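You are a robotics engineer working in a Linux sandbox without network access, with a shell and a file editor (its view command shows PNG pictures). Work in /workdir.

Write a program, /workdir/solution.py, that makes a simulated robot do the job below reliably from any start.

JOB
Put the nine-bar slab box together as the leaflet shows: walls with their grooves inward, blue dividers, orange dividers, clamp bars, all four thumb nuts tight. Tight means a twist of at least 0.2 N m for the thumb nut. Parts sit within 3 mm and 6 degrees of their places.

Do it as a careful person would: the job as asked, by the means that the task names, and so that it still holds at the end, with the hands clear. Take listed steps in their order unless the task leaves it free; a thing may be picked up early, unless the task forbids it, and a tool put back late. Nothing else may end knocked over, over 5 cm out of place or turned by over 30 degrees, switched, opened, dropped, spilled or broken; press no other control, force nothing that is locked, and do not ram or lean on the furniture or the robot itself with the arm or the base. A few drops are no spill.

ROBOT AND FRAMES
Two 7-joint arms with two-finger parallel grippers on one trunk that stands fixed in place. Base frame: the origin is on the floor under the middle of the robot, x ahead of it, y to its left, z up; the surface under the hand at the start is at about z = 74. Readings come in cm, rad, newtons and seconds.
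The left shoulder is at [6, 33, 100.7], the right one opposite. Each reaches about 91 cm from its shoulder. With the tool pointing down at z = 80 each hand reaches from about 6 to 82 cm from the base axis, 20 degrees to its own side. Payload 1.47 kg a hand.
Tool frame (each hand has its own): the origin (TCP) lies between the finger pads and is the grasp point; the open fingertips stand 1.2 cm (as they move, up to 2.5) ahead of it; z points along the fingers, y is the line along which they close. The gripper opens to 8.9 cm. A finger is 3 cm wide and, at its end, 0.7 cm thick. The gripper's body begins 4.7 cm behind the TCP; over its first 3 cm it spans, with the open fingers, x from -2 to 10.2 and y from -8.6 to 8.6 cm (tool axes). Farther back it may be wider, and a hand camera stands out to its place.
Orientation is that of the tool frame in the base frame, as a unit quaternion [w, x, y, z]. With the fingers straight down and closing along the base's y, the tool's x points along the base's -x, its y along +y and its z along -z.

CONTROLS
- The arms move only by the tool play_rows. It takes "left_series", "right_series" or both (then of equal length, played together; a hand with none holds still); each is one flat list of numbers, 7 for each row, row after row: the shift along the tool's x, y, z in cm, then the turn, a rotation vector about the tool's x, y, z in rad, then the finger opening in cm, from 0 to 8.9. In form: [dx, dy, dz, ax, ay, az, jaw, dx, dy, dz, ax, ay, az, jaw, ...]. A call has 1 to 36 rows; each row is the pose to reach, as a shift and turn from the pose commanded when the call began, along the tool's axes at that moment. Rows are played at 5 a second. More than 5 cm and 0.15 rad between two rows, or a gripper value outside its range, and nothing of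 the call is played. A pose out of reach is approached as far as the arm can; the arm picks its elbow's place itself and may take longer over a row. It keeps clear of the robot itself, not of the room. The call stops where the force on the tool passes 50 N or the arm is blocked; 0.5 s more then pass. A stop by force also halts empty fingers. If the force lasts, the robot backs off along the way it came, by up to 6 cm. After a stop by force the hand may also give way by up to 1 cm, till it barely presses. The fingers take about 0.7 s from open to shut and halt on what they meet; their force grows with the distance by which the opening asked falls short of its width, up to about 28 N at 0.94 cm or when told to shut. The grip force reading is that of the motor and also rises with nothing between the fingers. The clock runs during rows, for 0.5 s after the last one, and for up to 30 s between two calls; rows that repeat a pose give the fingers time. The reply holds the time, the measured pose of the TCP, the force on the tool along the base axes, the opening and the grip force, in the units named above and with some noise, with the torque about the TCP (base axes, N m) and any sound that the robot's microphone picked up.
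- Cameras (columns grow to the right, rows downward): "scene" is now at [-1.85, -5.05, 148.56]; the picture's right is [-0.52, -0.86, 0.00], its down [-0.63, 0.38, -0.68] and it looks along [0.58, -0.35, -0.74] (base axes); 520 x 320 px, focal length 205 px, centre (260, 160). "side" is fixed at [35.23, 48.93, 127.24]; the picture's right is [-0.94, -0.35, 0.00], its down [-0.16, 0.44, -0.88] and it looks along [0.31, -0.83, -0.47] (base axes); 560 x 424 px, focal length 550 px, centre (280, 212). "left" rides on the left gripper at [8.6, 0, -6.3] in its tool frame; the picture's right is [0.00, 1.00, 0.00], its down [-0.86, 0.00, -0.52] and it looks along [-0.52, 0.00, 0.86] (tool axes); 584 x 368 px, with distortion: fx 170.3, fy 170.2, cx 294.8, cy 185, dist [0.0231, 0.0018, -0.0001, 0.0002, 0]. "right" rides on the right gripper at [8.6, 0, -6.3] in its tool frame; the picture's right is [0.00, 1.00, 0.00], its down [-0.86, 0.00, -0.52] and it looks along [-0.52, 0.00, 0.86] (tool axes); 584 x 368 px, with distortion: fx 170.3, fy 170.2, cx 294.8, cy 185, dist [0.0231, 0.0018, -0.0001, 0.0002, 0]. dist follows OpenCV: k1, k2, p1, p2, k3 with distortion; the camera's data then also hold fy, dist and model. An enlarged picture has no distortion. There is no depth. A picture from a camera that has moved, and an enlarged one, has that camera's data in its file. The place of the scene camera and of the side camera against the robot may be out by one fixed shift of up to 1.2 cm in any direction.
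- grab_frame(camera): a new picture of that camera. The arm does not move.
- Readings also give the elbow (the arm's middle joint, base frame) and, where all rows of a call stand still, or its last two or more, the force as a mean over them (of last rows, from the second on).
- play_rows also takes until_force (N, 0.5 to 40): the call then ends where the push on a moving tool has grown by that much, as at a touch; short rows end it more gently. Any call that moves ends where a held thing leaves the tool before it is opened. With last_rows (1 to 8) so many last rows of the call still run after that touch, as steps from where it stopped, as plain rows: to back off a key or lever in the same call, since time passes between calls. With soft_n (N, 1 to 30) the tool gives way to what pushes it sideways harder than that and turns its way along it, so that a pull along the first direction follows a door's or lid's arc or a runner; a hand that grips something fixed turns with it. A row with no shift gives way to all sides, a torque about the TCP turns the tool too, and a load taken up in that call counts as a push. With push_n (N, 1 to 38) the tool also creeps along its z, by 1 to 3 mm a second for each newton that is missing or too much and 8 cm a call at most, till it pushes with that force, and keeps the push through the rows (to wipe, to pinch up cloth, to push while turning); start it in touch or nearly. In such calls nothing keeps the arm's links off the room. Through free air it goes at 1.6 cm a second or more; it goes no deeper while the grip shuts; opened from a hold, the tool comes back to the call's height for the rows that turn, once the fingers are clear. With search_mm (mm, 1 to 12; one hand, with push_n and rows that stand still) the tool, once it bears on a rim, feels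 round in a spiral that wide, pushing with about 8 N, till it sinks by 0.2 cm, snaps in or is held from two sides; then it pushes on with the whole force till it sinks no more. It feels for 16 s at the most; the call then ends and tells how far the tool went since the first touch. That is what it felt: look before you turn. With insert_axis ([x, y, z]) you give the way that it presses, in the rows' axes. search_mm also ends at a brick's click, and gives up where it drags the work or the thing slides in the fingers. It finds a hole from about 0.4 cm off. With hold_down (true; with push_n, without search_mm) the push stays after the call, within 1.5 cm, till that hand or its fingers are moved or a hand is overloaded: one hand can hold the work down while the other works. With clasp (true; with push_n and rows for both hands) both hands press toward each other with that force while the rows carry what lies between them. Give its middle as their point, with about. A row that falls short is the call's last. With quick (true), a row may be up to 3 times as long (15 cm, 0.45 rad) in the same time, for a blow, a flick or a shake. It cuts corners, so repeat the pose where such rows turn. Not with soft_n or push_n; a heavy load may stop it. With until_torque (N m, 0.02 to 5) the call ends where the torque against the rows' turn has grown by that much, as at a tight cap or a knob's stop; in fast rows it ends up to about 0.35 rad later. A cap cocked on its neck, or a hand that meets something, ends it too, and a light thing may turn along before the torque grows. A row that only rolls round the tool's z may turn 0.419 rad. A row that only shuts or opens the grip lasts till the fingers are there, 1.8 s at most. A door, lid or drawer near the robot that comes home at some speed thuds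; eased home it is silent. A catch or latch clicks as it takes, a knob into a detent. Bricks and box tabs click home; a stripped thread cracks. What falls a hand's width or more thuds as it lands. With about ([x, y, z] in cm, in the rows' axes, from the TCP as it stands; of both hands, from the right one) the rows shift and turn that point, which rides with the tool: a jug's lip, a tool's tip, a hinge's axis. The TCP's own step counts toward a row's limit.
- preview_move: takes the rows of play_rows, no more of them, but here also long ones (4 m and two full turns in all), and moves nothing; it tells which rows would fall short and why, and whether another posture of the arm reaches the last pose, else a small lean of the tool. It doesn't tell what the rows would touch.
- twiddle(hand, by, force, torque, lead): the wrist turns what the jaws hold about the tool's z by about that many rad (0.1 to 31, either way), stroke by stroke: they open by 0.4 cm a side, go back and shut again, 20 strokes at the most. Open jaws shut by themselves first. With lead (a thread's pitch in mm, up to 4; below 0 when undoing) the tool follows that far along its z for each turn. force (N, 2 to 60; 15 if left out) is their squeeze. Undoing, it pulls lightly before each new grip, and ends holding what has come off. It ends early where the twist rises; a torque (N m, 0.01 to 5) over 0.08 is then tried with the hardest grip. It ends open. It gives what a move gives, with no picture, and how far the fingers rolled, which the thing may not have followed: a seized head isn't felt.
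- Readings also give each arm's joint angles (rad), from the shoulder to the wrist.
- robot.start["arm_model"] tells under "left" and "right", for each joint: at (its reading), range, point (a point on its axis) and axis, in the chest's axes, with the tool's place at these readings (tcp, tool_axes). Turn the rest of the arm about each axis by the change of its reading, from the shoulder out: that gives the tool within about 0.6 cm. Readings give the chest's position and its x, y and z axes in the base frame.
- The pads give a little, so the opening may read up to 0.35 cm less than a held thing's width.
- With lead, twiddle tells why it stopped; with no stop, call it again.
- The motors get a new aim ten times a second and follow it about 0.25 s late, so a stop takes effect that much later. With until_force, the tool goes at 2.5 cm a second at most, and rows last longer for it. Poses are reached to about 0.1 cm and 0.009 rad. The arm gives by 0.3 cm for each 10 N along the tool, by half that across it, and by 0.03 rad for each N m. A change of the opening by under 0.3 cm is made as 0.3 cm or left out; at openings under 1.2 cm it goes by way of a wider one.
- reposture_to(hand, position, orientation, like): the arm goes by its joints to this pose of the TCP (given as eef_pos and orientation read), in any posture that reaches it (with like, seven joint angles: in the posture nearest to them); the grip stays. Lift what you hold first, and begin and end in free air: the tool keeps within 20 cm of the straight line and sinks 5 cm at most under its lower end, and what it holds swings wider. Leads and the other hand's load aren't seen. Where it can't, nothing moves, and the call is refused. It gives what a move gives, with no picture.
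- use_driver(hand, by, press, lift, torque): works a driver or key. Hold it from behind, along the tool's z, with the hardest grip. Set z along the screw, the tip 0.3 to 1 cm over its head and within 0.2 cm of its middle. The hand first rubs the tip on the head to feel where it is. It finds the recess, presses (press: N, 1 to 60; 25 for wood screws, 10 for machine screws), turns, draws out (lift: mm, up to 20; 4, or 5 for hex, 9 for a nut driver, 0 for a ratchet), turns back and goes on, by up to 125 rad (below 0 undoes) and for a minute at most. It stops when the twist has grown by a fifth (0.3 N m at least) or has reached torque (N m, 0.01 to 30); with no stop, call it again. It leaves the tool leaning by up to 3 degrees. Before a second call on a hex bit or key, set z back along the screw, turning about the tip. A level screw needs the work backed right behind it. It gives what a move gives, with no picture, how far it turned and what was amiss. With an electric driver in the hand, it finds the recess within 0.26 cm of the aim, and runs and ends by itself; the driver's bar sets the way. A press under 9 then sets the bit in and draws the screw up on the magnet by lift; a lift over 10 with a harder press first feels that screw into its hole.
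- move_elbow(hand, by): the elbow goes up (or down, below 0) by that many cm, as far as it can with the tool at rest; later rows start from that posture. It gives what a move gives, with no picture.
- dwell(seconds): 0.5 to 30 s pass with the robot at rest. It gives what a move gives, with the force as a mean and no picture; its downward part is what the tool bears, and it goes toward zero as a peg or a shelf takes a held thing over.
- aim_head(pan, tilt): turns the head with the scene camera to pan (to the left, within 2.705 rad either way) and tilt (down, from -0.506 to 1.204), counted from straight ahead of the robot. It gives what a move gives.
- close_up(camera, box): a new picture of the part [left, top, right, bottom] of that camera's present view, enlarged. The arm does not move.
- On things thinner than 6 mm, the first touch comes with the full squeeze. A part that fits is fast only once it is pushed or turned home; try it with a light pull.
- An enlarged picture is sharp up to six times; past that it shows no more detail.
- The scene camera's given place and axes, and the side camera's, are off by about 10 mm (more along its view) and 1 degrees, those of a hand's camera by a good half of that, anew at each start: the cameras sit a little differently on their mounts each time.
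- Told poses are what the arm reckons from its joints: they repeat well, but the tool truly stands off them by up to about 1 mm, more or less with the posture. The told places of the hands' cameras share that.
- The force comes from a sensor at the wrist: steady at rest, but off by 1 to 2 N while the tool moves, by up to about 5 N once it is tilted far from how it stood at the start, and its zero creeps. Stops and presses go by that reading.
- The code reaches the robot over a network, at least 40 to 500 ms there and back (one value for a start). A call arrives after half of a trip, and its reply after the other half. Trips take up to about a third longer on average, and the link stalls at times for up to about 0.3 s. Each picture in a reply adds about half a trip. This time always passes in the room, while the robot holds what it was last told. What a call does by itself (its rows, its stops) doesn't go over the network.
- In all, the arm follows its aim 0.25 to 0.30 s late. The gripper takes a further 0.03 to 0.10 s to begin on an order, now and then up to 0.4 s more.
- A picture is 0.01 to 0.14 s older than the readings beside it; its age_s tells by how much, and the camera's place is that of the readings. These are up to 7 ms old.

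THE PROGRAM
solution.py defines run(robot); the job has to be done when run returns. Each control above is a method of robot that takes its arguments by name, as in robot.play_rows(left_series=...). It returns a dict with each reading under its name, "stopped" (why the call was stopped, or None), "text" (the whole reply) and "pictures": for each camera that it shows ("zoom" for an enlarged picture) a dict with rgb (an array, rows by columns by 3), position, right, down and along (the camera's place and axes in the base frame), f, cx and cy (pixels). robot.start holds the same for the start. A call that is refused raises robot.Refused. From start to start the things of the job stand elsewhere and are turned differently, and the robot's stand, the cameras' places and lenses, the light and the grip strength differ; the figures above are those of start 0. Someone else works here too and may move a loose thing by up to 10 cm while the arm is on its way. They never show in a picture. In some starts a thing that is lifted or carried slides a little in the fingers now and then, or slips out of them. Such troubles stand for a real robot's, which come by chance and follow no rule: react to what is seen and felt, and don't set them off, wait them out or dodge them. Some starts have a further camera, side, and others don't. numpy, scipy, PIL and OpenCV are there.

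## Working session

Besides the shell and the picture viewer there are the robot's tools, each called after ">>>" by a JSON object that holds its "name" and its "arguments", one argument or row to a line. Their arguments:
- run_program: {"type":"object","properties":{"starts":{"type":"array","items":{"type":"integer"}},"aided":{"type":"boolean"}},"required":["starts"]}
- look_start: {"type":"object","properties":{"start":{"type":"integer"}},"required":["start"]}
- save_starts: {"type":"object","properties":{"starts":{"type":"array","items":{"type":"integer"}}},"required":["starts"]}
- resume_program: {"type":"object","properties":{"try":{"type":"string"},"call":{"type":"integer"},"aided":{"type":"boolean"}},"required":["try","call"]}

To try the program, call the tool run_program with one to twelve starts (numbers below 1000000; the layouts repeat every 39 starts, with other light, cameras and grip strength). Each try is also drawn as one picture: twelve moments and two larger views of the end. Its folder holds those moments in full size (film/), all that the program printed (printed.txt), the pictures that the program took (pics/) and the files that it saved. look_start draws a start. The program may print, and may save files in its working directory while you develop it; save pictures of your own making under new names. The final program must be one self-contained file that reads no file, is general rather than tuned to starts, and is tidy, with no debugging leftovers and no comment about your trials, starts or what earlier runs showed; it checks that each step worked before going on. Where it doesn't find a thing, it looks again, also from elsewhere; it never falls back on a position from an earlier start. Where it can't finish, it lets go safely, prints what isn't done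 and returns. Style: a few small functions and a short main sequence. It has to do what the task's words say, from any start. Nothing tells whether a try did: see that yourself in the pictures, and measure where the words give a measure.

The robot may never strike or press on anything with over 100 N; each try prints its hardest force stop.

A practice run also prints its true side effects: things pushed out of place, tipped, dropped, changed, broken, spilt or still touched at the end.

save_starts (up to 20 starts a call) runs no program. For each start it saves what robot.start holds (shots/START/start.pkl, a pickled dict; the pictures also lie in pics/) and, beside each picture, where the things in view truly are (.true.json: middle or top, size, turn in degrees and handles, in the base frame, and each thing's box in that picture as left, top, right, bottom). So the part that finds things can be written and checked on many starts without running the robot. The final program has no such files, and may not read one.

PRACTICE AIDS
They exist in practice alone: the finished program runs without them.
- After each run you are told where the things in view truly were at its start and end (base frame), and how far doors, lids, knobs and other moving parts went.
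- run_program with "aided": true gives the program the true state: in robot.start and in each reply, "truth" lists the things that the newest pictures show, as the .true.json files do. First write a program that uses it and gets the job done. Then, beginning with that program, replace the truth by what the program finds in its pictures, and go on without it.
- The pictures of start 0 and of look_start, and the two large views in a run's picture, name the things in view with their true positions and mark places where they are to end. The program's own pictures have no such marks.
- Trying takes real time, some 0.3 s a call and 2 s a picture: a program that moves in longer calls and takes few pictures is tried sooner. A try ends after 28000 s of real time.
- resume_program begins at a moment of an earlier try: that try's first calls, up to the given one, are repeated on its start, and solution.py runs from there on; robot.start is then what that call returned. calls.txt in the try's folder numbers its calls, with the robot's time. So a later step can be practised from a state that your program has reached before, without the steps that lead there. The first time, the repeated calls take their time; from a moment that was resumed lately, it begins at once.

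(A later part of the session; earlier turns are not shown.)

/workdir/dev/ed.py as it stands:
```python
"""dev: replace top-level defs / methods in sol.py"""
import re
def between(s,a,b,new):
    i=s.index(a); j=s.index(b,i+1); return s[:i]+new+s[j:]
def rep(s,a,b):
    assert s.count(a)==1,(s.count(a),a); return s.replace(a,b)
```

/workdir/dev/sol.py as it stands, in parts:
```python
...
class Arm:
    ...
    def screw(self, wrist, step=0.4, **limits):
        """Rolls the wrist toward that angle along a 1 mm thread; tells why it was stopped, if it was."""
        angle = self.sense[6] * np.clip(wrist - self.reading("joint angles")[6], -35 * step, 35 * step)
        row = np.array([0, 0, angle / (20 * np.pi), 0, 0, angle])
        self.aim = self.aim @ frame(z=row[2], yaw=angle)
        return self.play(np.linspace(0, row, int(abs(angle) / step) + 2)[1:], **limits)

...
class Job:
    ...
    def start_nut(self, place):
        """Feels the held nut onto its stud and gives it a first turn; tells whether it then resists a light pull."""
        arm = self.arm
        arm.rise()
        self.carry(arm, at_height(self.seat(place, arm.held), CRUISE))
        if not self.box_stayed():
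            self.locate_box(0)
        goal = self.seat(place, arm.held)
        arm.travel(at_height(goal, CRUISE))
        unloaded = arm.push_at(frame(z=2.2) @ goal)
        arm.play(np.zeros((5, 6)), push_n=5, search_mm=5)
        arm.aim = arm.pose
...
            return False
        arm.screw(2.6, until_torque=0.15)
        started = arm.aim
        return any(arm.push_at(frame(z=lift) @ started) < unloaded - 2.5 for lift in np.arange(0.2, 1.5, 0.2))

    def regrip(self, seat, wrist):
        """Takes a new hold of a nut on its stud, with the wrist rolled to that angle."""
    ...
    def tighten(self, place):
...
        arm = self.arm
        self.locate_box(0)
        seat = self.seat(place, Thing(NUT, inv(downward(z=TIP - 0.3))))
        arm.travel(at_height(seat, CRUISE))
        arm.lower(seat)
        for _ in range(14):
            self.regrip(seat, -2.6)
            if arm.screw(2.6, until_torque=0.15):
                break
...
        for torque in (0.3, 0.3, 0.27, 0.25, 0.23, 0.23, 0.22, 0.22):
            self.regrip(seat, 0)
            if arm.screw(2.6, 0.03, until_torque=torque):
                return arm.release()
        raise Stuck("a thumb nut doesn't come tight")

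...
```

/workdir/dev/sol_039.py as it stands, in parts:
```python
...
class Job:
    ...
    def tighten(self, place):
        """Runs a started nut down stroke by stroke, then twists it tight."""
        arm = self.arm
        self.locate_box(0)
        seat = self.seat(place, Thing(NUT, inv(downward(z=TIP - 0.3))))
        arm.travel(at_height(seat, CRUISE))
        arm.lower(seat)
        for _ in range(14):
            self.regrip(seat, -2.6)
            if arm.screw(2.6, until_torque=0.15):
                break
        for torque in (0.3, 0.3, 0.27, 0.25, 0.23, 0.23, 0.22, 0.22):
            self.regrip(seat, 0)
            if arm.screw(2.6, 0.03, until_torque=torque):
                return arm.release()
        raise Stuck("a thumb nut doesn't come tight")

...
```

```bash
cd /workdir; W=200 dev/lg 037_start74 | awk '/#start_nut \[/{f++} f==1' | head -120
```

```text
#start_nut [10.6 -8.5 7.2 0 0 0]
602 play_ p=[43.02,-49.02,89.49] a=-23.7,0.1,0.0 F=[0.5,0.2,-0.6] T=[-0.02,0.07,0.01] g=2.51
603 repos p=[45.3,-31.36,89.48] a=2.3,-0.2,0.1 F=[0.6,0.3,-0.8] T=[-0.04,0.1,-0.01] g=2.51
604 repos p=[47.03,-19.94,89.54] a=17.8,-0.2,0.1 F=[0.4,-0.1,-0.7] T=[0.02,0.07,-0.01] g=2.51
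605 repos p=[55.01,-11.18,89.52] a=24.2,0.2,0.1 F=[0.2,0.0,-0.8] T=[0.02,0.03,0.0] g=2.51
606 repos p=[65.06,-8.43,89.53] a=22.6,-0.1,0.0 F=[0.5,0.1,-0.7] T=[-0.01,0.08,0.01] g=2.51
607 repos p=[73.53,-17.83,89.43] a=15.1,-0.2,0.0 F=[-0.1,0.3,-0.7] T=[-0.05,0.0,0.0] g=2.51
#box_stayed
608 dwell p=[73.5,-17.79,89.44] a=15.2,-0.2,0.0 F=[0.0,0.4,-0.4] T=[-0.03,0.01,0.0] g=2.51
609 grab_frame
 #fit base n=11 v=1 q=0.70 at [65.06 -28.37 74.6 90.09] moved [0.03 0.01 0 -0.12 0 0] true [65.0, -28.4, 78.1] -90.0 0 err [0.06 0.03 -3.5]
 #box_stayed -> True
610 repos p=[73.49,-17.78,89.45] a=15.2,-0.2,-0.1 F=[0.3,0.4,-0.3] T=[-0.03,0.07,0.01] g=2.51
611 play_ p=[73.53,-17.74,86.0] a=15.2,-0.2,0.0 F=[0.4,0.1,-0.4] T=[-0.01,0.07,0.0] g=2.51
612 play_ p=[73.48,-17.76,84.43] a=15.2,-0.2,-0.1 F=[0.4,0.3,0.8] T=[-0.12,0.06,-0.01] g=2.51 the right tool went since the first touch: [-0.04, -0.01, -0.35] | stopped in row 5 (right hand): it sank 
613 play_ p=[73.61,-17.7,84.37] a=-145.9,-0.1,0.0 F=[5.2,0.9,-1.3] T=[0.01,0.03,0.02] g=2.51
614 play_ p=[73.58,-17.67,84.37] a=-145.9,-0.1,0.0 F=[4.9,1.3,-3.7] T=[0.03,-0.02,0.03] g=2.51
 #start_nut -> True
615 play_ p=[73.58,-17.67,84.37] a=-146.2,-0.1,-0.1 F=[0.2,0.2,-0.3] T=[-0.02,0.03,-0.01] g=3.93
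616 play_ p=[73.5,-17.73,89.45] a=-145.6,0.4,0.2 F=[-0.1,0.6,-0.6] T=[-0.08,0.0,0.0] g=3.93
 #attempt -> True
#tighten [10.6 -8.5 7.2 0 0 0]
617 repos p=[60.11,-23.35,92.39] a=0.0,8.4,-0.1 F=[0.3,0.1,-0.2] T=[0.0,0.06,0.0] g=3.93
618 dwell p=[60.14,-23.35,92.42] a=-0.1,8.4,-0.1 F=[0.1,0.1,-0.4] T=[0.01,0.02,0.0] g=3.93
619 grab_frame
620 repos p=[60.17,-33.4,92.37] a=-0.1,8.4,0.1 F=[0.5,0.2,-0.4] T=[-0.01,0.08,-0.01] g=3.93
621 dwell p=[60.15,-33.32,92.35] a=-0.1,8.4,-0.1 F=[0.0,0.3,-0.7] T=[-0.03,0.01,0.0] g=3.93
622 grab_frame
 #fit base n=11 v=2 q=0.69 at [65.02 -28.36 74.6 90.1] moved [0.01 0.04 0 0.01 0 0] true [65.0, -28.4, 78.1] -90.0 0 err [0.02 0.04 -3.5]
623 repos p=[73.52,-17.69,89.47] a=15.1,-0.1,-0.1 F=[0.5,0.1,-0.3] T=[0.01,0.07,0.01] g=3.93
624 play_ p=[73.51,-17.72,89.9] a=15.1,-0.0,-0.1 F=[0.4,0.2,-0.4] T=[-0.02,0.07,0.0] g=3.93
625 play_ p=[73.48,-17.72,83.89] a=15.1,-0.1,-0.1 F=[0.4,0.0,0.1] T=[0.02,0.07,0.0] g=3.93
 #lower -> -0.01 [73.5 -17.75 83.9 15.1 0 -180]
626 play_ p=[73.49,-17.75,83.9] a=15.1,-0.1,-0.1 F=[0.4,0.3,0.0] T=[-0.03,0.06,-0.01] g=3.93
627 play_ p=[73.5,-17.75,83.89] a=151.6,-0.1,0.1 F=[0.3,0.1,-0.4] T=[0.0,0.05,0.0] g=3.93
628 play_ p=[73.51,-17.77,83.88] a=151.4,-0.3,0.1 F=[0.3,0.1,-0.4] T=[0.01,0.06,0.0] g=3.93
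629 play_ p=[73.53,-17.74,83.89] a=151.4,-0.3,0.1 F=[1.0,1.0,-0.2] T=[-0.03,0.06,0.01] g=2.51
630 play_ p=[73.49,-17.68,83.81] a=-139.3,0.0,0.1 F=[1.7,2.0,0.1] T=[0.01,0.06,-0.03] g=2.51
631 play_ p=[73.49,-17.73,83.82] a=-139.3,0.0,0.1 F=[0.4,0.0,0.1] T=[0.01,0.06,0.0] g=3.99
632 play_ p=[73.47,-17.71,83.94] a=144.8,-0.1,-0.0 F=[0.3,0.7,-0.2] T=[-0.1,0.05,0.01] g=3.99
633 play_ p=[73.49,-17.71,83.91] a=144.6,-0.1,-0.0 F=[0.1,0.3,-0.3] T=[-0.03,0.01,0.0] g=3.99
634 play_ p=[73.48,-17.72,83.92] a=144.6,-0.0,0.1 F=[0.1,-0.1,-0.1] T=[-0.04,0.07,0.01] g=2.57
635 play_ p=[73.48,-17.73,83.83] a=-139.5,0.0,0.1 F=[0.1,0.0,-0.3] T=[-0.04,0.04,0.01] g=2.57
636 play_ p=[73.48,-17.72,83.84] a=-139.5,0.0,0.1 F=[0.4,0.2,-0.5] T=[-0.01,0.06,0.0] g=3.96
637 play_ p=[73.51,-17.72,83.88] a=144.7,-0.3,0.0 F=[0.3,0.2,0.0] T=[-0.02,0.04,0.0] g=3.96
638 play_ p=[73.52,-17.73,83.87] a=144.5,-0.1,0.1 F=[0.2,0.4,-0.1] T=[-0.05,0.03,0.0] g=3.96
639 play_ p=[73.52,-17.72,83.88] a=144.5,-0.1,0.1 F=[0.5,0.2,-0.2] T=[0.0,0.04,0.03] g=2.51
640 play_ p=[73.49,-17.71,83.81] a=-139.4,-0.1,0.0 F=[0.0,0.0,0.0] T=[-0.05,0.03,0.02] g=2.51
641 play_ p=[73.49,-17.71,83.82] a=-139.4,-0.2,0.1 F=[0.3,0.2,-0.2] T=[-0.02,0.05,0.0] g=3.99
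642 play_ p=[73.56,-17.73,83.99] a=144.8,-0.1,-0.0 F=[0.5,0.7,-0.3] T=[-0.09,0.08,-0.01] g=3.99
643 play_ p=[73.5,-17.74,83.92] a=144.5,-0.0,0.1 F=[0.2,0.3,-0.2] T=[-0.02,0.03,0.0] g=3.99
644 play_ p=[73.5,-17.74,83.92] a=144.5,-0.0,0.1 F=[0.6,0.4,-0.2] T=[-0.02,0.08,-0.01] g=2.57
645 play_ p=[73.48,-17.72,83.84] a=-140.0,-0.0,0.0 F=[0.2,0.0,0.0] T=[0.0,0.04,0.0] g=2.57
646 play_ p=[73.49,-17.71,83.85] a=-139.7,-0.0,0.0 F=[0.3,0.3,-0.1] T=[-0.02,0.05,0.0] g=3.96
647 play_ p=[73.48,-17.74,83.88] a=144.8,-0.3,0.0 F=[0.8,0.3,-0.2] T=[-0.03,0.12,-0.01] g=3.96
648 play_ p=[73.49,-17.73,83.88] a=144.6,-0.3,0.0 F=[0.4,0.6,-0.2] T=[-0.07,0.07,0.0] g=3.96
649 play_ p=[73.49,-17.73,83.88] a=144.6,-0.3,0.0 F=[0.7,0.6,-0.3] T=[-0.06,0.08,0.0] g=2.57
650 play_ p=[73.48,-17.72,83.81] a=-140.2,-0.2,0.1 F=[0.5,0.3,-0.1] T=[-0.04,0.09,0.02] g=2.57
651 play_ p=[73.48,-17.72,83.81] a=-140.2,-0.2,0.1 F=[0.4,0.3,0.1] T=[-0.03,0.06,0.0] g=4.03
652 play_ p=[73.44,-17.77,83.89] a=144.7,-0.1,-0.0 F=[0.4,0.1,0.2] T=[0.0,0.07,-0.01] g=4.03
653 play_ p=[73.47,-17.74,83.92] a=144.6,-0.1,-0.0 F=[0.4,0.1,0.1] T=[0.01,0.07,-0.01] g=4.03
654 play_ p=[73.48,-17.73,83.92] a=144.6,-0.1,-0.0 F=[0.5,0.4,0.1] T=[-0.01,0.06,-0.01] g=2.57
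655 play_ p=[73.47,-17.73,83.82] a=-140.4,-0.1,0.1 F=[0.1,0.0,-0.1] T=[0.01,0.11,-0.01] g=2.57
656 play_ p=[73.47,-17.72,83.83] a=-140.4,-0.1,0.1 F=[0.2,0.3,0.0] T=[-0.03,0.04,0.0] g=3.96
657 play_ p=[73.45,-17.7,83.92] a=144.8,-0.1,0.1 F=[-0.2,0.2,0.0] T=[-0.03,-0.03,-0.02] g=3.96
658 play_ p=[73.45,-17.73,83.89] a=144.6,-0.1,0.1 F=[0.0,0.1,-0.2] T=[-0.01,0.01,0.0] g=3.96
659 play_ p=[73.46,-17.7,83.89] a=144.6,-0.1,-0.0 F=[0.8,0.6,-0.1] T=[0.04,0.01,0.0] g=2.57
660 play_ p=[73.45,-17.74,83.79] a=-139.6,-0.1,0.1 F=[-1.1,-0.4,-0.3] T=[0.15,0.11,0.08] g=2.57
661 play_ p=[73.46,-17.73,83.8] a=-139.6,-0.1,0.1 F=[0.5,0.0,-0.4] T=[0.03,0.07,-0.01] g=3.96
662 play_ p=[73.49,-17.79,83.88] a=144.8,-0.1,-0.0 F=[0.2,0.3,-0.4] T=[-0.03,0.04,0.0] g=3.96
663 play_ p=[73.5,-17.74,83.87] a=144.6,-0.1,-0.0 F=[0.2,0.2,0.1] T=[-0.02,0.04,0.0] g=3.96
664 play_ p=[73.5,-17.75,83.87] a=144.5,-0.1,-0.0 F=[-0.5,-0.1,-0.1] T=[0.01,-0.02,-0.05] g=2.57
665 play_ p=[73.46,-17.7,83.85] a=128.2,-0.0,0.0 F=[-0.4,0.7,-0.2] T=[-0.1,0.09,-0.22] g=2.51 stopped in row 2 (right hand): the torque grew by the amount asked; the commanded pose is now the measured
666 play_ p=[73.47,-17.72,83.86] a=128.6,-0.0,0.0 F=[0.5,0.1,-0.1] T=[0.0,0.09,-0.01] g=3.93
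667 play_ p=[73.45,-17.72,83.85] a=8.0,0.0,0.2 F=[0.1,0.3,-0.2] T=[-0.03,0.03,0.01] g=3.93
668 play_ p=[73.55,-17.79,83.84] a=8.1,0.0,0.2 F=[0.5,0.1,0.0] T=[-0.01,0.08,0.0] g=3.93
669 play_ p=[73.55,-17.74,83.84] a=8.3,0.1,0.2 F=[2.0,1.9,-0.1] T=[-0.11,0.04,-0.05] g=2.51
670 play_ p=[73.49,-17.74,83.9] a=3.8,-0.1,0.1 F=[0.4,1.6,0.1] T=[0.01,0.11,-0.09] g=2.51 stopped in row 4 (right hand): the torque grew by the amount asked; the commanded pose is now the measured one
671 play_ p=[73.49,-17.75,83.89] a=3.8,-0.1,0.1 F=[0.3,0.3,-0.6] T=[-0.04,0.07,0.0] g=3.93
672 play_ p=[73.49,-17.78,89.44] a=3.8,-0.1,0.1 F=[0.1,0.5,-0.9] T=[-0.06,0.03,0.01] g=3.93
#press_home thumb nut@[73.5 -17.7 81.8 90.1]
673 repos p=[73.14,-17.77,89.41] a=3.8,-0.1,0.1 F=[0.3,0.3,-0.6] T=[-0.02,0.07,0.0] g=3.93
674 play_ p=[73.15,-17.77,89.43] a=3.8,-0.1,0.1 F=[0.4,0.3,-0.5] T=[-0.02,0.07,0.0] g=0.0
675 play_ p=[73.14,-17.75,89.98] a=3.8,-0.1,0.1 F=[0.2,0.1,-0.4] T=[0.01,0.04,0.0] g=0.0
676 play_ p=[73.13,-17.79,84.85] a=3.8,-0.1,0.1 F=[-0.3,0.1,0.9] T=[-0.02,0.04,0.0] g=0.0 stopped in row 13 (right hand): the force on the tool changed by as much as was asked; the commanded pose now
 #lower -> 0.85 [73.15 -17.75 84. 3.78 0 180]
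677 play_ p=[73.11,-17.76,89.43] a=3.8,-0.1,0.1 F=[0.3,0.1,-0.4] T=[-0.01,0.06,-0.01] g=0.0
 #press_home -> True
#add thumb nut [10.6 8.5 7.2 0 0 0]
#attempt thumb nut@[44.1 1.9 74.6 -0.5] [10.6 8.5 7.2 0 0 0]
678 repos p=[55.09,-7.85,90.93] a=28.9,4.5,0.0 F=[0.6,0.1,-0.5] T=[0.0,0.11,0.01] g=0.0
679 repos p=[37.02,2.05,92.41] a=44.4,8.6,-0.2 F=[0.5,-0.3,-0.5] T=[0.08,0.08,0.01] g=0.0
680 dwell p=[37.04,2.08,92.42] a=44.4,8.6,-0.1 F=[0.5,-0.2,-1.0] T=[0.07,0.08,0.01] g=0.0
681 grab_frame
682 repos p=[44.05,-5.09,92.37] a=44.4,8.5,-0.0 F=[0.5,-0.1,-0.6] T=[0.04,0.07,0.0] g=0.0
683 dwell p=[44.04,-5.09,92.37] a=44.4,8.6,-0.2 F=[0.3,-0.1,-0.4] T=[0.04,0.05,0.01] g=0.0
684 grab_frame
 #fit thumb nut n=1 v=2 q=0.74 at [43.98 1.92 74.6 -0.88] moved [-0.09 -0.01 0 -0.34 0 0] true [44.1, 1.9, 74.6] -132.0 0 err [-0.12 0.02 0]
#grasp thumb nut@[44. 1.9 74.6 -0.9] [43.98 1.92 76.65 44.12 0 -180]
685 repos p=[44.01,1.96,89.53] a=44.0,-0.0,0.3 F=[0.4,0.4,-0.3] T=[-0.03,0.07,0.0] g=0.0
686 play_ p=[44.01,1.93,89.51] a=44.0,-0.0,0.3 F=[0.4,0.3,-0.2] T=[-0.02,0.06,0.0] g=3.99
687 play_ p=[44.02,1.87,82.6] a=44.0,-0.0,0.3 F=[0.3,-0.3,0.0] T=[0.05,0.05,0.0] g=3.99
688 play_ p=[44.0,1.88,76.64] a=44.0,-0.0,0.3 F=[0.0,0.1,-0.1] T=[0.01,0.01,0.01] g=3.99
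 #lower -> -0.01 [43.98 1.92 76.65 44.12 0 -180]
689 play_ p=[44.0,1.89,76.67] a=44.0,-0.0,0.3 F=[0.1,0.2,0.1] T=[0.0,0.05,0.0] g=2.61
690 play_ p=[43.94,1.92,89.48] a=44.0,-0.0,0.3 F=[0.3,0.3,-0.7] T=[-0.02,0.05,0.0] g=2.61
```

```bash
cd /workdir/dev; cmp sol.py sol_039.py && python3 - <<'E'
from ed import *
s=open('sol.py').read()
s=rep(s,'''        arm.aim = arm.pose
        arm.screw(2.6, until_torque=0.15)
        started = arm.aim
''','''        arm.aim = arm.pose
        if arm.aim[2, 3] < goal[2, 3] + 0.22:  # it slid down the stud without meeting the thread
            return False
        arm.screw(2.6, until_torque=0.15)
        started = arm.aim
''')
s=rep(s,'''        """Runs a started nut down stroke by stroke, then twists it tight."""''','''        """Runs a started nut down stroke by stroke, twists it as hard as the fingers can, and checks the twist it bears."""''')
s=rep(s,'''                break
        for torque in (0.3,''','''                break
        for _ in range(4):
            self.regrip(seat, -1)
            arm.screw(1, 0.06, until_torque=0.6)
        for torque in (0.3,''')
open('sol.py','w').write(s)
E
diff sol_039.py sol.py; python3 -c "import sol" && cp sol.py ../solution.py && cp sol.py sol_049.py; ls ../runs | tail -2
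```

```text
827a828,829
>         if arm.aim[2, 3] < goal[2, 3] + 0.22:  # it slid down the stud without meeting the thread
>             return False
843c845
<         """Runs a started nut down stroke by stroke, then twists it tight."""
---
>         """Runs a started nut down stroke by stroke, twists it as hard as the fingers can, and checks the twist it bears."""
852a855,857
>         for _ in range(4):
>             self.regrip(seat, -1)
>             arm.screw(1, 0.06, until_torque=0.6)
047_start74
048_start71
```

>>> {"name": "run_program", "arguments": {
  "starts": [125,126,127,128,129,130,131,132,133,134,135,156]
}}

```text
start 125: the program ran to its end; ended at 1693 s after 1083 calls; force stops 0; side effects: none; picture: runs/049_start125/film.png
truly, at the start (base frame, cm): slab box base middle [69.0, -32.8, 78.1], turned -95.0 degrees; long wall middle [68.9, -16.7, 77.1], turned 0.0 degrees; long wall middle [68.9, -50.1, 77.1], turned -180.0 degrees; short wall middle [68.9, -12.4, 77.1], turned 0.0 degrees; short wall middle [68.9, -54.4, 77.1], turned -180.0 degrees; blue divider middle [68.9, -8.4, 77.1], turned 0.0 degrees; blue divider middle [68.9, -58.4, 77.1], turned -180.0 degrees; orange divider middle [68.9, -4.9, 77.1], turned 0.0 degrees; orange divider middle [68.9, -61.9, 77.1], turned -180.0 degrees; clamp bar middle [38.8, -31.4, 74.5], turned -102.0 degrees; clamp bar middle [54.1, -32.3, 74.5], turned -92.0 degrees; thumb nut middle [57.9, -12.1, 74.6], turned 36.0 degrees; thumb nut middle [51.3, -6.0, 74.6], turned 111.0 degrees; thumb nut middle [41.0, -54.1, 74.6], turned -177.0 degrees; thumb nut middle [63.5, -67.0, 74.6], turned 89.0 degrees; green soap strip middle [54.9, 4.8, 74.7], turned 0.0 degrees
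truly, at the end (base frame, cm): slab box base middle [68.5, -32.9, 78.1], turned -95.0 degrees; long wall middle [60.7, -32.2, 77.7], turned 85.0 degrees; long wall middle [76.3, -33.6, 77.7], turned -95.0 degrees; short wall middle [69.4, -23.0, 77.7], turned -5.0 degrees; short wall middle [67.7, -42.7, 77.7], turned 175.0 degrees; blue divider middle [66.2, -32.6, 77.7], turned 85.0 degrees; blue divider middle [70.9, -33.1, 77.7], turned -95.0 degrees; orange divider middle [68.3, -36.0, 77.7], turned 175.0 degrees; orange divider middle [68.8, -29.7, 77.7], turned 175.0 degrees; clamp bar middle [60.1, -32.2, 80.7], turned -95.0 degrees; clamp bar middle [77.0, -33.7, 80.7], turned -95.0 degrees; thumb nut middle [76.0, -44.2, 81.8], turned 13.0 degrees; thumb nut middle [77.9, -23.0, 81.8], turned 71.0 degrees; thumb nut middle [61.0, -21.5, 81.8], turned -160.0 degrees; thumb nut middle [59.1, -42.7, 81.8], turned 141.0 degrees; green soap strip middle [54.9, 35.3, 74.7], turned -1.0 degrees

start 126: the program ran to its end; ended at 3554 s after 1780 calls; force stops 0; side effects: none; picture: runs/049_start126/film.png
truly, at the start (base frame, cm): slab box base middle [70.2, -29.4, 78.1], turned -92.0 degrees; long wall middle [68.9, -11.7, 77.1], turned 0.0 degrees; long wall middle [68.9, -45.1, 77.1], turned -180.0 degrees; short wall middle [68.9, -7.4, 77.1], turned 0.0 degrees; short wall middle [68.9, -49.4, 77.1], turned -180.0 degrees; blue divider middle [68.9, -3.4, 77.1], turned 0.0 degrees; blue divider middle [68.9, -53.4, 77.1], turned -180.0 degrees; orange divider middle [68.9, 0.1, 77.1], turned 0.0 degrees; orange divider middle [68.9, -56.9, 77.1], turned -180.0 degrees; clamp bar middle [57.0, -27.3, 74.5], turned -88.0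 degrees; clamp bar middle [52.3, -28.4, 74.5], turned -87.0 degrees; thumb nut middle [52.4, -55.7, 74.6], turned 138.0 degrees; thumb nut middle [41.9, -19.3, 74.6], turned 154.0 degrees; thumb nut middle [41.5, -46.2, 74.6], turned -124.0 degrees; thumb nut middle [47.9, -46.0, 74.6], turned -153.0 degrees; green soap strip middle [54.9, 40.3, 74.7], turned -1.0 degrees
truly, at the end (base frame, cm): slab box base middle [69.0, -29.7, 78.1], turned -95.0 degrees; long wall middle [76.8, -30.5, 77.7], turned -95.0 degrees; long wall middle [61.2, -29.1, 77.7], turned 85.0 degrees; short wall middle [70.0, -19.8, 77.7], turned -5.0 degrees; short wall middle [68.2, -39.6, 77.7], turned 175.0 degrees; blue divider middle [71.5, -30.0, 77.7], turned 85.0 degrees; blue divider middle [66.7, -29.6, 77.7], turned -95.0 degrees; orange divider middle [68.8, -32.9, 77.7], turned -5.0 degrees; orange divider middle [69.4, -26.7, 77.7], turned 175.0 degrees; clamp bar middle [77.6, -30.4, 80.7], turned -95.0 degrees; clamp bar middle [60.7, -28.9, 80.7], turned -95.0 degrees; thumb nut middle [61.5, -18.4, 81.8], turned 14.0 degrees; thumb nut middle [76.6, -41.0, 81.8], turned 116.0 degrees; thumb nut middle [78.4, -19.9, 81.8], turned -113.0 degrees; thumb nut middle [59.6, -39.5, 81.8], turned 176.0 degrees; green soap strip middle [54.9, 40.3, 74.7], turned -1.0 degrees

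start 127: the program ran to its end; ended at 1598 s after 945 calls; force stops 0; side effects: none; picture: runs/049_start127/film.png
truly, at the start (base frame, cm): slab box base middle [68.4, -29.9, 78.1], turned -82.0 degrees; long wall middle [68.9, -11.7, 77.1], turned 0.0 degrees; long wall middle [68.9, -45.1, 77.1], turned -180.0 degrees; short wall middle [68.9, -7.4, 77.1], turned 0.0 degrees; short wall middle [68.9, -49.4, 77.1], turned -180.0 degrees; blue divider middle [68.9, -3.4, 77.1], turned 0.0 degrees; blue divider middle [68.9, -53.4, 77.1], turned -180.0 degrees; orange divider middle [68.9, 0.1, 77.1], turned 0.0 degrees; orange divider middle [68.9, -56.9, 77.1], turned -180.0 degrees; clamp bar middle [42.7, -5.1, 74.5], turned 59.0 degrees; clamp bar middle [35.6, -45.5, 74.5], turned -73.0 degrees; thumb nut middle [59.2, 5.2, 74.6], turned -38.0 degrees; thumb nut middle [48.1, -19.0, 74.6], turned 153.0 degrees; thumb nut middle [45.3, -54.9, 74.6], turned -92.0 degrees; thumb nut middle [63.4, -67.2, 74.6], turned 139.0 degrees; green soap strip middle [54.9, 40.3, 74.7], turned -1.0 degrees
truly, at the end (base frame, cm): slab box base middle [67.9, -30.0, 78.1], turned -82.0 degrees; long wall middle [75.7, -29.0, 77.7], turned -83.0 degrees; long wall middle [60.1, -30.9, 77.7], turned 98.0 degrees; short wall middle [66.7, -20.2, 77.7], turned 8.0 degrees; short wall middle [69.3, -39.8, 77.7], turned -172.0 degrees; blue divider middle [70.4, -29.6, 77.7], turned -83.0 degrees; blue divider middle [65.6, -30.3, 77.7], turned 97.0 degrees; orange divider middle [68.4, -33.1, 77.7], turned 7.0 degrees; orange divider middle [67.6, -26.8, 77.7], turned -173.0 degrees; clamp bar middle [76.4, -28.8, 80.7], turned -83.0 degrees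; clamp bar middle [59.5, -31.2, 80.7], turned -82.0 degrees; thumb nut middle [77.7, -39.4, 81.8], turned -124.0 degrees; thumb nut middle [60.8, -41.6, 81.8], turned -19.0 degrees; thumb nut middle [74.9, -18.3, 81.8], turned -68.0 degrees; thumb nut middle [58.1, -20.6, 81.8], turned 162.0 degrees; green soap strip middle [54.9, 40.3, 74.7], turned -1.0 degrees

start 128: the program ran to its end; ended at 1489 s after 950 calls; force stops 0; side effects: none; picture: runs/049_start128/film.png
truly, at the start (base frame, cm): slab box base middle [71.6, -29.0, 78.1], turned -89.0 degrees; long wall middle [68.9, -11.7, 77.1], turned 0.0 degrees; long wall middle [68.9, -45.1, 77.1], turned -180.0 degrees; short wall middle [68.9, -7.4, 77.1], turned 0.0 degrees; short wall middle [68.9, -49.4, 77.1], turned -180.0 degrees; blue divider middle [68.9, -3.4, 77.1], turned 0.0 degrees; blue divider middle [68.9, -53.4, 77.1], turned -180.0 degrees; orange divider middle [68.9, 0.1, 77.1], turned 0.0 degrees; orange divider middle [68.9, -56.9, 77.1], turned -180.0 degrees; clamp bar middle [58.0, -27.6, 74.5], turned -92.0 degrees; clamp bar middle [50.2, -34.7, 74.5], turned -81.0 degrees; thumb nut middle [41.8, -14.2, 74.6], turned -101.0 degrees; thumb nut middle [47.4, -15.1, 74.6], turned 95.0 degrees; thumb nut middle [68.4, -69.2, 74.6], turned 10.0 degrees; thumb nut middle [54.0, -55.5, 74.6], turned 40.0 degrees; green soap strip middle [54.9, 9.8, 74.7], turned 0.0 degrees
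truly, at the end (base frame, cm): slab box base middle [71.4, -29.1, 78.1], turned -90.0 degrees; long wall middle [79.3, -29.1, 77.7], turned -90.0 degrees; long wall middle [63.6, -29.1, 77.7], turned 90.0 degrees; short wall middle [71.4, -19.2, 77.7], turned 0.0 degrees; short wall middle [71.6, -39.0, 77.7], turned -180.0 degrees; blue divider middle [73.9, -29.1, 77.7], turned 90.0 degrees; blue divider middle [69.1, -29.1, 77.7], turned -90.0 degrees; orange divider middle [71.5, -32.3, 77.7], turned 0.0 degrees; orange divider middle [71.4, -26.0, 77.7], turned -180.0 degrees; clamp bar middle [80.0, -29.1, 80.7], turned -90.0 degrees; clamp bar middle [63.0, -29.2, 80.7], turned 90.0 degrees; thumb nut middle [79.9, -18.5, 81.8], turned -136.0 degrees; thumb nut middle [80.0, -39.7, 81.8], turned 63.0 degrees; thumb nut middle [63.0, -39.8, 81.8], turned 11.0 degrees; thumb nut middle [62.9, -18.6, 81.8], turned 68.0 degrees; green soap strip middle [54.9, 40.3, 74.7], turned -1.0 degrees

start 129: the program ran to its end; ended at 1549 s after 942 calls; force stops 0; side effects: none; picture: runs/049_start129/film.png
truly, at the start (base frame, cm): slab box base middle [70.5, -30.4, 78.1], turned -88.0 degrees; long wall middle [68.9, -11.7, 77.1], turned 0.0 degrees; long wall middle [68.9, -45.1, 77.1], turned -180.0 degrees; short wall middle [68.9, -7.4, 77.1], turned 0.0 degrees; short wall middle [68.9, -49.4, 77.1], turned -180.0 degrees; blue divider middle [68.9, -3.4, 77.1], turned 0.0 degrees; blue divider middle [68.9, -53.4, 77.1], turned -180.0 degrees; orange divider middle [68.9, 0.1, 77.1], turned 0.0 degrees; orange divider middle [68.9, -56.9, 77.1], turned -180.0 degrees; clamp bar middle [57.4, -28.4, 74.5], turned -90.0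 degrees; clamp bar middle [50.7, -27.4, 74.5], turned -80.0 degrees; thumb nut middle [52.1, -3.4, 74.6], turned -103.0 degrees; thumb nut middle [53.0, -10.3, 74.6], turned -163.0 degrees; thumb nut middle [41.6, -20.7, 74.6], turned -84.0 degrees; thumb nut middle [56.1, -60.5, 74.6], turned -179.0 degrees; green soap strip middle [54.9, 9.8, 74.7], turned 0.0 degrees
truly, at the end (base frame, cm): slab box base middle [70.4, -30.9, 78.1], turned -86.0 degrees; long wall middle [78.3, -30.3, 77.7], turned -86.0 degrees; long wall middle [62.6, -31.5, 77.7], turned 94.0 degrees; short wall middle [69.7, -21.0, 77.7], turned 5.0 degrees; short wall middle [71.3, -40.8, 77.7], turned -176.0 degrees; blue divider middle [72.9, -30.7, 77.7], turned -86.0 degrees; blue divider middle [68.1, -31.1, 77.7], turned 94.0 degrees; orange divider middle [70.7, -34.0, 77.7], turned 4.0 degrees; orange divider middle [70.2, -27.8, 77.7], turned -176.0 degrees; clamp bar middle [79.0, -30.3, 80.7], turned 94.0 degrees; clamp bar middle [62.1, -31.6, 80.7], turned -86.0 degrees; thumb nut middle [61.1, -21.0, 81.8], turned -127.0 degrees; thumb nut middle [62.8, -42.1, 81.8], turned 142.0 degrees; thumb nut middle [79.7, -40.8, 81.8], turned -127.0 degrees; thumb nut middle [78.1, -19.7, 81.8], turned -136.0 degrees; green soap strip middle [54.9, 40.3, 74.7], turned -1.0 degrees

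start 130: the program ran to its end; ended at 1740 s after 966 calls; force stops 0; side effects: none; picture: runs/049_start130/film.png
truly, at the start (base frame, cm): slab box base middle [70.5, -27.4, 78.1], turned -86.0 degrees; long wall middle [68.9, -11.7, 77.1], turned 0.0 degrees; long wall middle [68.9, -45.1, 77.1], turned -180.0 degrees; short wall middle [68.9, -7.4, 77.1], turned 0.0 degrees; short wall middle [68.9, -49.4, 77.1], turned -180.0 degrees; blue divider middle [68.9, -3.4, 77.1], turned 0.0 degrees; blue divider middle [68.9, -53.4, 77.1], turned -180.0 degrees; orange divider middle [68.9, 0.1, 77.1], turned 0.0 degrees; orange divider middle [68.9, -56.9, 77.1], turned -180.0 degrees; clamp bar middle [45.4, -18.5, 74.5], turned 172.0 degrees; clamp bar middle [52.1, -46.0, 74.5], turned -92.0 degrees; thumb nut middle [53.5, -6.5, 74.6], turned 86.0 degrees; thumb nut middle [42.3, -5.5, 74.6], turned -134.0 degrees; thumb nut middle [41.9, -44.7, 74.6], turned 160.0 degrees; thumb nut middle [41.9, -39.0, 74.6], turned 28.0 degrees; green soap strip middle [54.9, 9.8, 74.7], turned 0.0 degrees
truly, at the end (base frame, cm): slab box base middle [70.3, -27.3, 78.1], turned -86.0 degrees; long wall middle [78.1, -26.8, 77.7], turned -86.0 degrees; long wall middle [62.5, -27.8, 77.7], turned 94.0 degrees; short wall middle [69.8, -17.4, 77.7], turned 4.0 degrees; short wall middle [71.0, -37.2, 77.7], turned -176.0 degrees; blue divider middle [72.8, -27.2, 77.7], turned 94.0 degrees; blue divider middle [68.0, -27.5, 77.7], turned -86.0 degrees; orange divider middle [70.5, -30.5, 77.7], turned 4.0 degrees; orange divider middle [70.1, -24.2, 77.7], turned -176.0 degrees; clamp bar middle [78.9, -26.8, 80.7], turned -86.0 degrees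; clamp bar middle [61.9, -27.8, 80.7], turned -86.0 degrees; thumb nut middle [78.1, -16.2, 81.8], turned 57.0 degrees; thumb nut middle [61.1, -17.3, 81.8], turned -176.0 degrees; thumb nut middle [79.5, -37.4, 81.8], turned -169.0 degrees; thumb nut middle [62.5, -38.5, 81.8], turned 17.0 degrees; green soap strip middle [54.9, 40.3, 74.7], turned -1.0 degrees

start 131: the program ran to its end; ended at 1613 s after 1022 calls; force stops 0; side effects: none; picture: runs/049_start131/film.png
truly, at the start (base frame, cm): slab box base middle [71.4, -28.4, 78.1], turned -90.0 degrees; long wall middle [68.9, -11.7, 77.1], turned 0.0 degrees; long wall middle [68.9, -45.1, 77.1], turned -180.0 degrees; short wall middle [68.9, -7.4, 77.1], turned 0.0 degrees; short wall middle [68.9, -49.4, 77.1], turned -180.0 degrees; blue divider middle [68.9, -3.4, 77.1], turned 0.0 degrees; blue divider middle [68.9, -53.4, 77.1], turned -180.0 degrees; orange divider middle [68.9, 0.1, 77.1], turned 0.0 degrees; orange divider middle [68.9, -56.9, 77.1], turned -180.0 degrees; clamp bar middle [46.0, -22.6, 74.5], turned -89.0 degrees; clamp bar middle [52.7, -36.1, 74.5], turned -92.0 degrees; thumb nut middle [81.3, 0.5, 74.6], turned -19.0 degrees; thumb nut middle [55.5, -20.5, 74.6], turned -56.0 degrees; thumb nut middle [61.1, -63.7, 74.6], turned -100.0 degrees; thumb nut middle [57.5, -29.0, 74.6], turned -113.0 degrees; green soap strip middle [54.9, 9.8, 74.7], turned 0.0 degrees
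truly, at the end (base frame, cm): slab box base middle [71.7, -28.4, 78.1], turned -91.0 degrees; long wall middle [79.6, -28.6, 77.7], turned -91.0 degrees; long wall middle [63.9, -28.4, 77.7], turned 89.0 degrees; short wall middle [71.9, -18.5, 77.7], turned -1.0 degrees; short wall middle [71.7, -38.3, 77.7], turned 179.0 degrees; blue divider middle [74.2, -28.5, 77.7], turned 89.0 degrees; blue divider middle [69.4, -28.4, 77.7], turned -91.0 degrees; orange divider middle [71.7, -31.6, 77.7], turned -1.0 degrees; orange divider middle [71.8, -25.3, 77.7], turned 179.0 degrees; clamp bar middle [63.4, -28.3, 80.7], turned -91.0 degrees; clamp bar middle [80.4, -28.5, 80.7], turned 89.0 degrees; thumb nut middle [63.1, -38.9, 81.8], turned -78.0 degrees; thumb nut middle [63.4, -17.7, 81.8], turned -73.0 degrees; thumb nut middle [80.1, -39.1, 81.8], turned -89.0 degrees; thumb nut middle [80.4, -17.9, 81.8], turned -116.0 degrees; green soap strip middle [54.9, 40.3, 74.7], turned -1.0 degrees

start 132: the program ran to its end; ended at 1722 s after 1063 calls; force stops 0; side effects: none; picture: runs/049_start132/film.png
truly, at the start (base frame, cm): slab box base middle [71.4, -28.4, 78.1], turned -90.0 degrees; long wall middle [68.9, -11.7, 77.1], turned 0.0 degrees; long wall middle [68.9, -45.1, 77.1], turned -180.0 degrees; short wall middle [68.9, -7.4, 77.1], turned 0.0 degrees; short wall middle [68.9, -49.4, 77.1], turned -180.0 degrees; blue divider middle [68.9, -3.4, 77.1], turned 0.0 degrees; blue divider middle [68.9, -53.4, 77.1], turned -180.0 degrees; orange divider middle [68.9, 0.1, 77.1], turned 0.0 degrees; orange divider middle [68.9, -56.9, 77.1], turned -180.0 degrees; clamp bar middle [56.2, -27.9, 74.5], turned 98.0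 degrees; clamp bar middle [46.9, -14.3, 74.5], turned -95.0 degrees; thumb nut middle [59.0, 4.8, 74.6], turned 41.0 degrees; thumb nut middle [44.5, -42.7, 74.6], turned 151.0 degrees; thumb nut middle [78.9, -61.9, 74.6], turned -18.0 degrees; thumb nut middle [59.2, -63.3, 74.6], turned 12.0 degrees; green soap strip middle [54.9, 9.8, 74.7], turned 0.0 degrees
truly, at the end (base frame, cm): slab box base middle [71.4, -28.3, 78.1], turned -90.0 degrees; long wall middle [79.2, -28.2, 77.7], turned -90.0 degrees; long wall middle [63.6, -28.3, 77.7], turned 90.0 degrees; short wall middle [71.4, -18.4, 77.7], turned 0.0 degrees; short wall middle [71.5, -38.2, 77.7], turned -180.0 degrees; blue divider middle [73.8, -28.3, 77.7], turned 90.0 degrees; blue divider middle [69.0, -28.3, 77.7], turned -90.0 degrees; orange divider middle [71.4, -31.4, 77.7], turned 0.0 degrees; orange divider middle [71.4, -25.1, 77.7], turned -180.0 degrees; clamp bar middle [63.0, -28.3, 80.7], turned -90.0 degrees; clamp bar middle [80.0, -28.3, 80.7], turned -90.0 degrees; thumb nut middle [79.9, -38.9, 81.8], turned -25.0 degrees; thumb nut middle [62.8, -17.8, 81.8], turned 169.0 degrees; thumb nut middle [79.8, -17.7, 81.8], turned 44.0 degrees; green soap strip middle [54.9, 40.3, 74.7], turned -1.0 degrees; yellow soap strip middle [54.9, 35.9, 74.7], turned 0.0 degrees

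start 133: the program ran to its end; ended at 1690 s after 1009 calls; force stops 0; side effects: none; picture: runs/049_start133/film.png
truly, at the start (base frame, cm): slab box base middle [71.1, -28.3, 78.1], turned 86.0 degrees; long wall middle [68.9, -11.7, 77.1], turned 0.0 degrees; long wall middle [68.9, -45.1, 77.1], turned -180.0 degrees; short wall middle [68.9, -7.4, 77.1], turned 0.0 degrees; short wall middle [68.9, -49.4, 77.1], turned -180.0 degrees; blue divider middle [68.9, -3.4, 77.1], turned 0.0 degrees; blue divider middle [68.9, -53.4, 77.1], turned -180.0 degrees; orange divider middle [68.9, 0.1, 77.1], turned 0.0 degrees; orange divider middle [68.9, -56.9, 77.1], turned -180.0 degrees; clamp bar middle [57.4, -28.4, 74.5], turned -90.0 degrees; clamp bar middle [41.2, -36.4, 74.5], turned -126.0 degrees; thumb nut middle [47.4, -8.9, 74.6], turned -14.0 degrees; thumb nut middle [47.8, -1.3, 74.6], turned 154.0 degrees; thumb nut middle [52.2, -64.0, 74.6], turned 48.0 degrees; thumb nut middle [46.8, -60.1, 74.6], turned 89.0 degrees; green soap strip middle [54.9, 9.8, 74.7], turned 0.0 degrees
truly, at the end (base frame, cm): slab box base middle [69.8, -28.3, 78.1], turned 86.0 degrees; long wall middle [77.6, -29.0, 77.7], turned -94.0 degrees; long wall middle [62.0, -27.7, 77.7], turned 86.0 degrees; short wall middle [70.6, -18.4, 77.7], turned -4.0 degrees; short wall middle [69.1, -38.2, 77.7], turned 176.0 degrees; blue divider middle [72.2, -28.5, 77.7], turned 86.0 degrees; blue divider middle [67.4, -28.1, 77.7], turned -94.0 degrees; orange divider middle [69.5, -31.5, 77.7], turned -4.0 degrees; orange divider middle [70.0, -25.2, 77.7], turned 176.0 degrees; clamp bar middle [78.4, -29.0, 80.7], turned -94.0 degrees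; clamp bar middle [61.4, -27.7, 80.7], turned -94.0 degrees; thumb nut middle [79.0, -18.4, 81.8], turned -51.0 degrees; thumb nut middle [60.5, -38.3, 81.8], turned 101.0 degrees; thumb nut middle [77.5, -39.5, 81.8], turned 57.0 degrees; thumb nut middle [62.1, -17.1, 81.8], turned 112.0 degrees; green soap strip middle [54.9, 40.3, 74.7], turned -1.0 degrees

start 134: the program ran to its end; ended at 2620 s after 1533 calls; force stops 0; side effects: none; picture: runs/049_start134/film.png
truly, at the start (base frame, cm): slab box base middle [69.7, -37.3, 78.1], turned -90.0 degrees; long wall middle [68.9, -21.7, 77.1], turned 0.0 degrees; long wall middle [68.9, -55.1, 77.1], turned -180.0 degrees; short wall middle [68.9, -17.4, 77.1], turned 0.0 degrees; short wall middle [68.9, -59.4, 77.1], turned -180.0 degrees; blue divider middle [68.9, -13.4, 77.1], turned 0.0 degrees; blue divider middle [68.9, -63.4, 77.1], turned -180.0 degrees; orange divider middle [68.9, -9.9, 77.1], turned 0.0 degrees; orange divider middle [68.9, -66.9, 77.1], turned -180.0 degrees; clamp bar middle [54.6, -42.8, 74.5], turned -91.0 degrees; clamp bar middle [44.8, -20.2, 74.5], turned -28.0 degrees; thumb nut middle [50.1, -10.2, 74.6], turned 52.0 degrees; thumb nut middle [42.5, -49.0, 74.6], turned -31.0 degrees; thumb nut middle [46.7, -44.0, 74.6], turned -81.0 degrees; thumb nut middle [53.4, -62.2, 74.6], turned -137.0 degrees; green soap strip middle [54.9, -0.2, 74.7], turned 0.0 degrees
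truly, at the end (base frame, cm): slab box base middle [69.5, -38.1, 78.1], turned -92.0 degrees; long wall middle [61.7, -37.8, 77.7], turned 88.0 degrees; long wall middle [77.4, -38.3, 77.7], turned -92.0 degrees; short wall middle [69.9, -28.2, 77.7], turned -2.0 degrees; short wall middle [69.3, -48.0, 77.7], turned 178.0 degrees; blue divider middle [67.2, -38.0, 77.7], turned -92.0 degrees; blue divider middle [72.0, -38.1, 77.7], turned 88.0 degrees; orange divider middle [69.6, -34.9, 77.7], turned -2.0 degrees; orange divider middle [69.5, -41.2, 77.7], turned 178.0 degrees; clamp bar middle [78.1, -38.4, 80.7], turned -92.0 degrees; clamp bar middle [61.1, -37.9, 80.7], turned -92.0 degrees; thumb nut middle [78.4, -27.8, 81.8], turned -1.0 degrees; thumb nut middle [77.7, -48.9, 81.8], turned 72.0 degrees; thumb nut middle [60.7, -48.4, 81.8], turned -19.0 degrees; thumb nut middle [61.4, -27.2, 81.8], turned -45.0 degrees; green soap strip middle [54.9, 30.3, 74.7], turned -1.0 degrees

start 135: the program ran to its end; ended at 1589 s after 949 calls; force stops 0; side effects: none; picture: runs/049_start135/film.png
truly, at the start (base frame, cm): slab box base middle [71.1, -26.9, 78.1], turned 83.0 degrees; long wall middle [68.9, -11.7, 77.1], turned 0.0 degrees; long wall middle [68.9, -45.1, 77.1], turned -180.0 degrees; short wall middle [68.9, -7.4, 77.1], turned 0.0 degrees; short wall middle [68.9, -49.4, 77.1], turned -180.0 degrees; blue divider middle [68.9, -3.4, 77.1], turned 0.0 degrees; blue divider middle [68.9, -53.4, 77.1], turned -180.0 degrees; orange divider middle [68.9, 0.1, 77.1], turned 0.0 degrees; orange divider middle [68.9, -56.9, 77.1], turned -180.0 degrees; clamp bar middle [57.4, -28.4, 74.5], turned -90.0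 degrees; clamp bar middle [50.2, -27.9, 74.5], turned -77.0 degrees; thumb nut middle [53.1, -1.9, 74.6], turned 21.0 degrees; thumb nut middle [38.6, -21.5, 74.6], turned -165.0 degrees; thumb nut middle [50.9, -50.0, 74.6], turned -27.0 degrees; thumb nut middle [38.7, -38.9, 74.6], turned -102.0 degrees; green soap strip middle [54.9, 40.3, 74.7], turned -1.0 degrees
truly, at the end (base frame, cm): slab box base middle [70.4, -26.9, 78.1], turned 83.0 degrees; long wall middle [78.2, -27.7, 77.7], turned -97.0 degrees; long wall middle [62.7, -25.9, 77.7], turned 83.0 degrees; short wall middle [71.6, -17.0, 77.7], turned -7.0 degrees; short wall middle [69.3, -36.7, 77.7], turned 173.0 degrees; blue divider middle [72.8, -27.1, 77.7], turned 83.0 degrees; blue divider middle [68.1, -26.5, 77.7], turned -97.0 degrees; orange divider middle [70.0, -29.9, 77.7], turned -7.0 degrees; orange divider middle [70.8, -23.7, 77.7], turned 173.0 degrees; clamp bar middle [78.8, -28.0, 80.7], turned -97.0 degrees; clamp bar middle [61.9, -25.9, 80.7], turned -97.0 degrees; thumb nut middle [80.1, -17.4, 81.8], turned -27.0 degrees; thumb nut middle [63.2, -15.4, 81.8], turned -172.0 degrees; thumb nut middle [60.7, -36.4, 81.8], turned -37.0 degrees; thumb nut middle [77.6, -38.4, 81.8], turned -115.0 degrees; green soap strip middle [54.9, 40.3, 74.7], turned -1.0 degrees

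start 156: the program ran to its end; ended at 1933 s after 1024 calls; force stops 0; side effects: none; picture: runs/049_start156/film.png
truly, at the start (base frame, cm): slab box base middle [71.4, -28.4, 78.1], turned -90.0 degrees; long wall middle [68.9, -11.7, 77.1], turned 0.0 degrees; long wall middle [68.9, -45.1, 77.1], turned -180.0 degrees; short wall middle [68.9, -7.4, 77.1], turned 0.0 degrees; short wall middle [68.9, -49.4, 77.1], turned -180.0 degrees; blue divider middle [68.9, -3.4, 77.1], turned 0.0 degrees; blue divider middle [68.9, -53.4, 77.1], turned -180.0 degrees; orange divider middle [68.9, 0.1, 77.1], turned 0.0 degrees; orange divider middle [68.9, -56.9, 77.1], turned -180.0 degrees; clamp bar middle [55.3, -26.1, 74.5], turned 71.0 degrees; clamp bar middle [39.1, -16.6, 74.5], turned 91.0 degrees; thumb nut middle [46.1, -37.8, 74.6], turned 155.0 degrees; thumb nut middle [86.6, 3.0, 74.6], turned -80.0 degrees; thumb nut middle [54.2, -61.1, 74.6], turned 164.0 degrees; thumb nut middle [54.6, -55.1, 74.6], turned -68.0 degrees; green soap strip middle [54.9, 9.8, 74.7], turned 0.0 degrees
truly, at the end (base frame, cm): slab box base middle [71.5, -28.5, 78.1], turned -90.0 degrees; long wall middle [79.4, -28.6, 77.7], turned -90.0 degrees; long wall middle [63.7, -28.6, 77.7], turned 90.0 degrees; short wall middle [71.7, -18.6, 77.7], turned 0.0 degrees; short wall middle [71.6, -38.5, 77.7], turned 180.0 degrees; blue divider middle [74.0, -28.6, 77.7], turned 90.0 degrees; blue divider middle [69.2, -28.6, 77.7], turned -90.0 degrees; orange divider middle [71.6, -31.7, 77.7], turned 0.0 degrees; orange divider middle [71.6, -25.4, 77.7], turned 180.0 degrees; clamp bar middle [80.2, -28.6, 80.7], turned 90.0 degrees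; clamp bar middle [63.2, -28.5, 80.7], turned 90.0 degrees; thumb nut middle [80.0, -39.2, 81.8], turned -177.0 degrees; thumb nut middle [63.0, -39.1, 81.8], turned -113.0 degrees; thumb nut middle [63.1, -17.9, 81.8], turned -164.0 degrees; thumb nut middle [80.1, -18.0, 81.8], turned -48.0 degrees; green soap strip middle [54.9, 40.3, 74.7], turned -1.0 degrees
```

```bash
cd /workdir/runs; for d in 049_*; do echo "$d printed: [$(cat $d/printed.txt 2>/dev/null | head -c 200)] calls $(wc -l < $d/calls.txt) pics $(ls $d/pics/*right*.png | wc -l)"; done; head -5 049_start126/calls.txt | cut -c1-300; tail -5 049_start132/calls.txt | cut -c1-300; ls 049_start132/pics | tail -8; ls 049_start132/film
```

```text
049_start125 printed: [] calls 1083 pics 117
049_start126 printed: [] calls 1780 pics 217
049_start127 printed: [] calls 945 pics 95
049_start128 printed: [] calls 950 pics 91
049_start129 printed: [] calls 942 pics 91
049_start130 printed: [] calls 966 pics 101
049_start131 printed: [] calls 1022 pics 105
049_start132 printed: [] calls 1063 pics 119
049_start133 printed: [] calls 1009 pics 109
049_start134 printed: [] calls 1533 pics 193
049_start135 printed: [] calls 949 pics 91
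049_start156 printed: [] calls 1024 pics 101
1 4.2 s reposture_to
2 6.4 s play_rows
3 8.2 s play_rows
4 13.3 s reposture_to
5 14.8 s dwell
1059 1715.8 s play_rows
1060 1716.7 s reposture_to
1061 1717.8 s play_rows
1062 1718.7 s play_rows
1063 1721.5 s reposture_to
960_right.json
960_right.png
976_right.json
976_right.png
979_right.json
979_right.png
989_right.json
989_right.png
00_0s.png
01_43s.png
02_124s.png
03_188s.png
04_295s.png
05_408s.png
06_621s.png
07_858s.png
08_1054s.png
09_1233s.png
10_1520s.png
11_1722s.png
```

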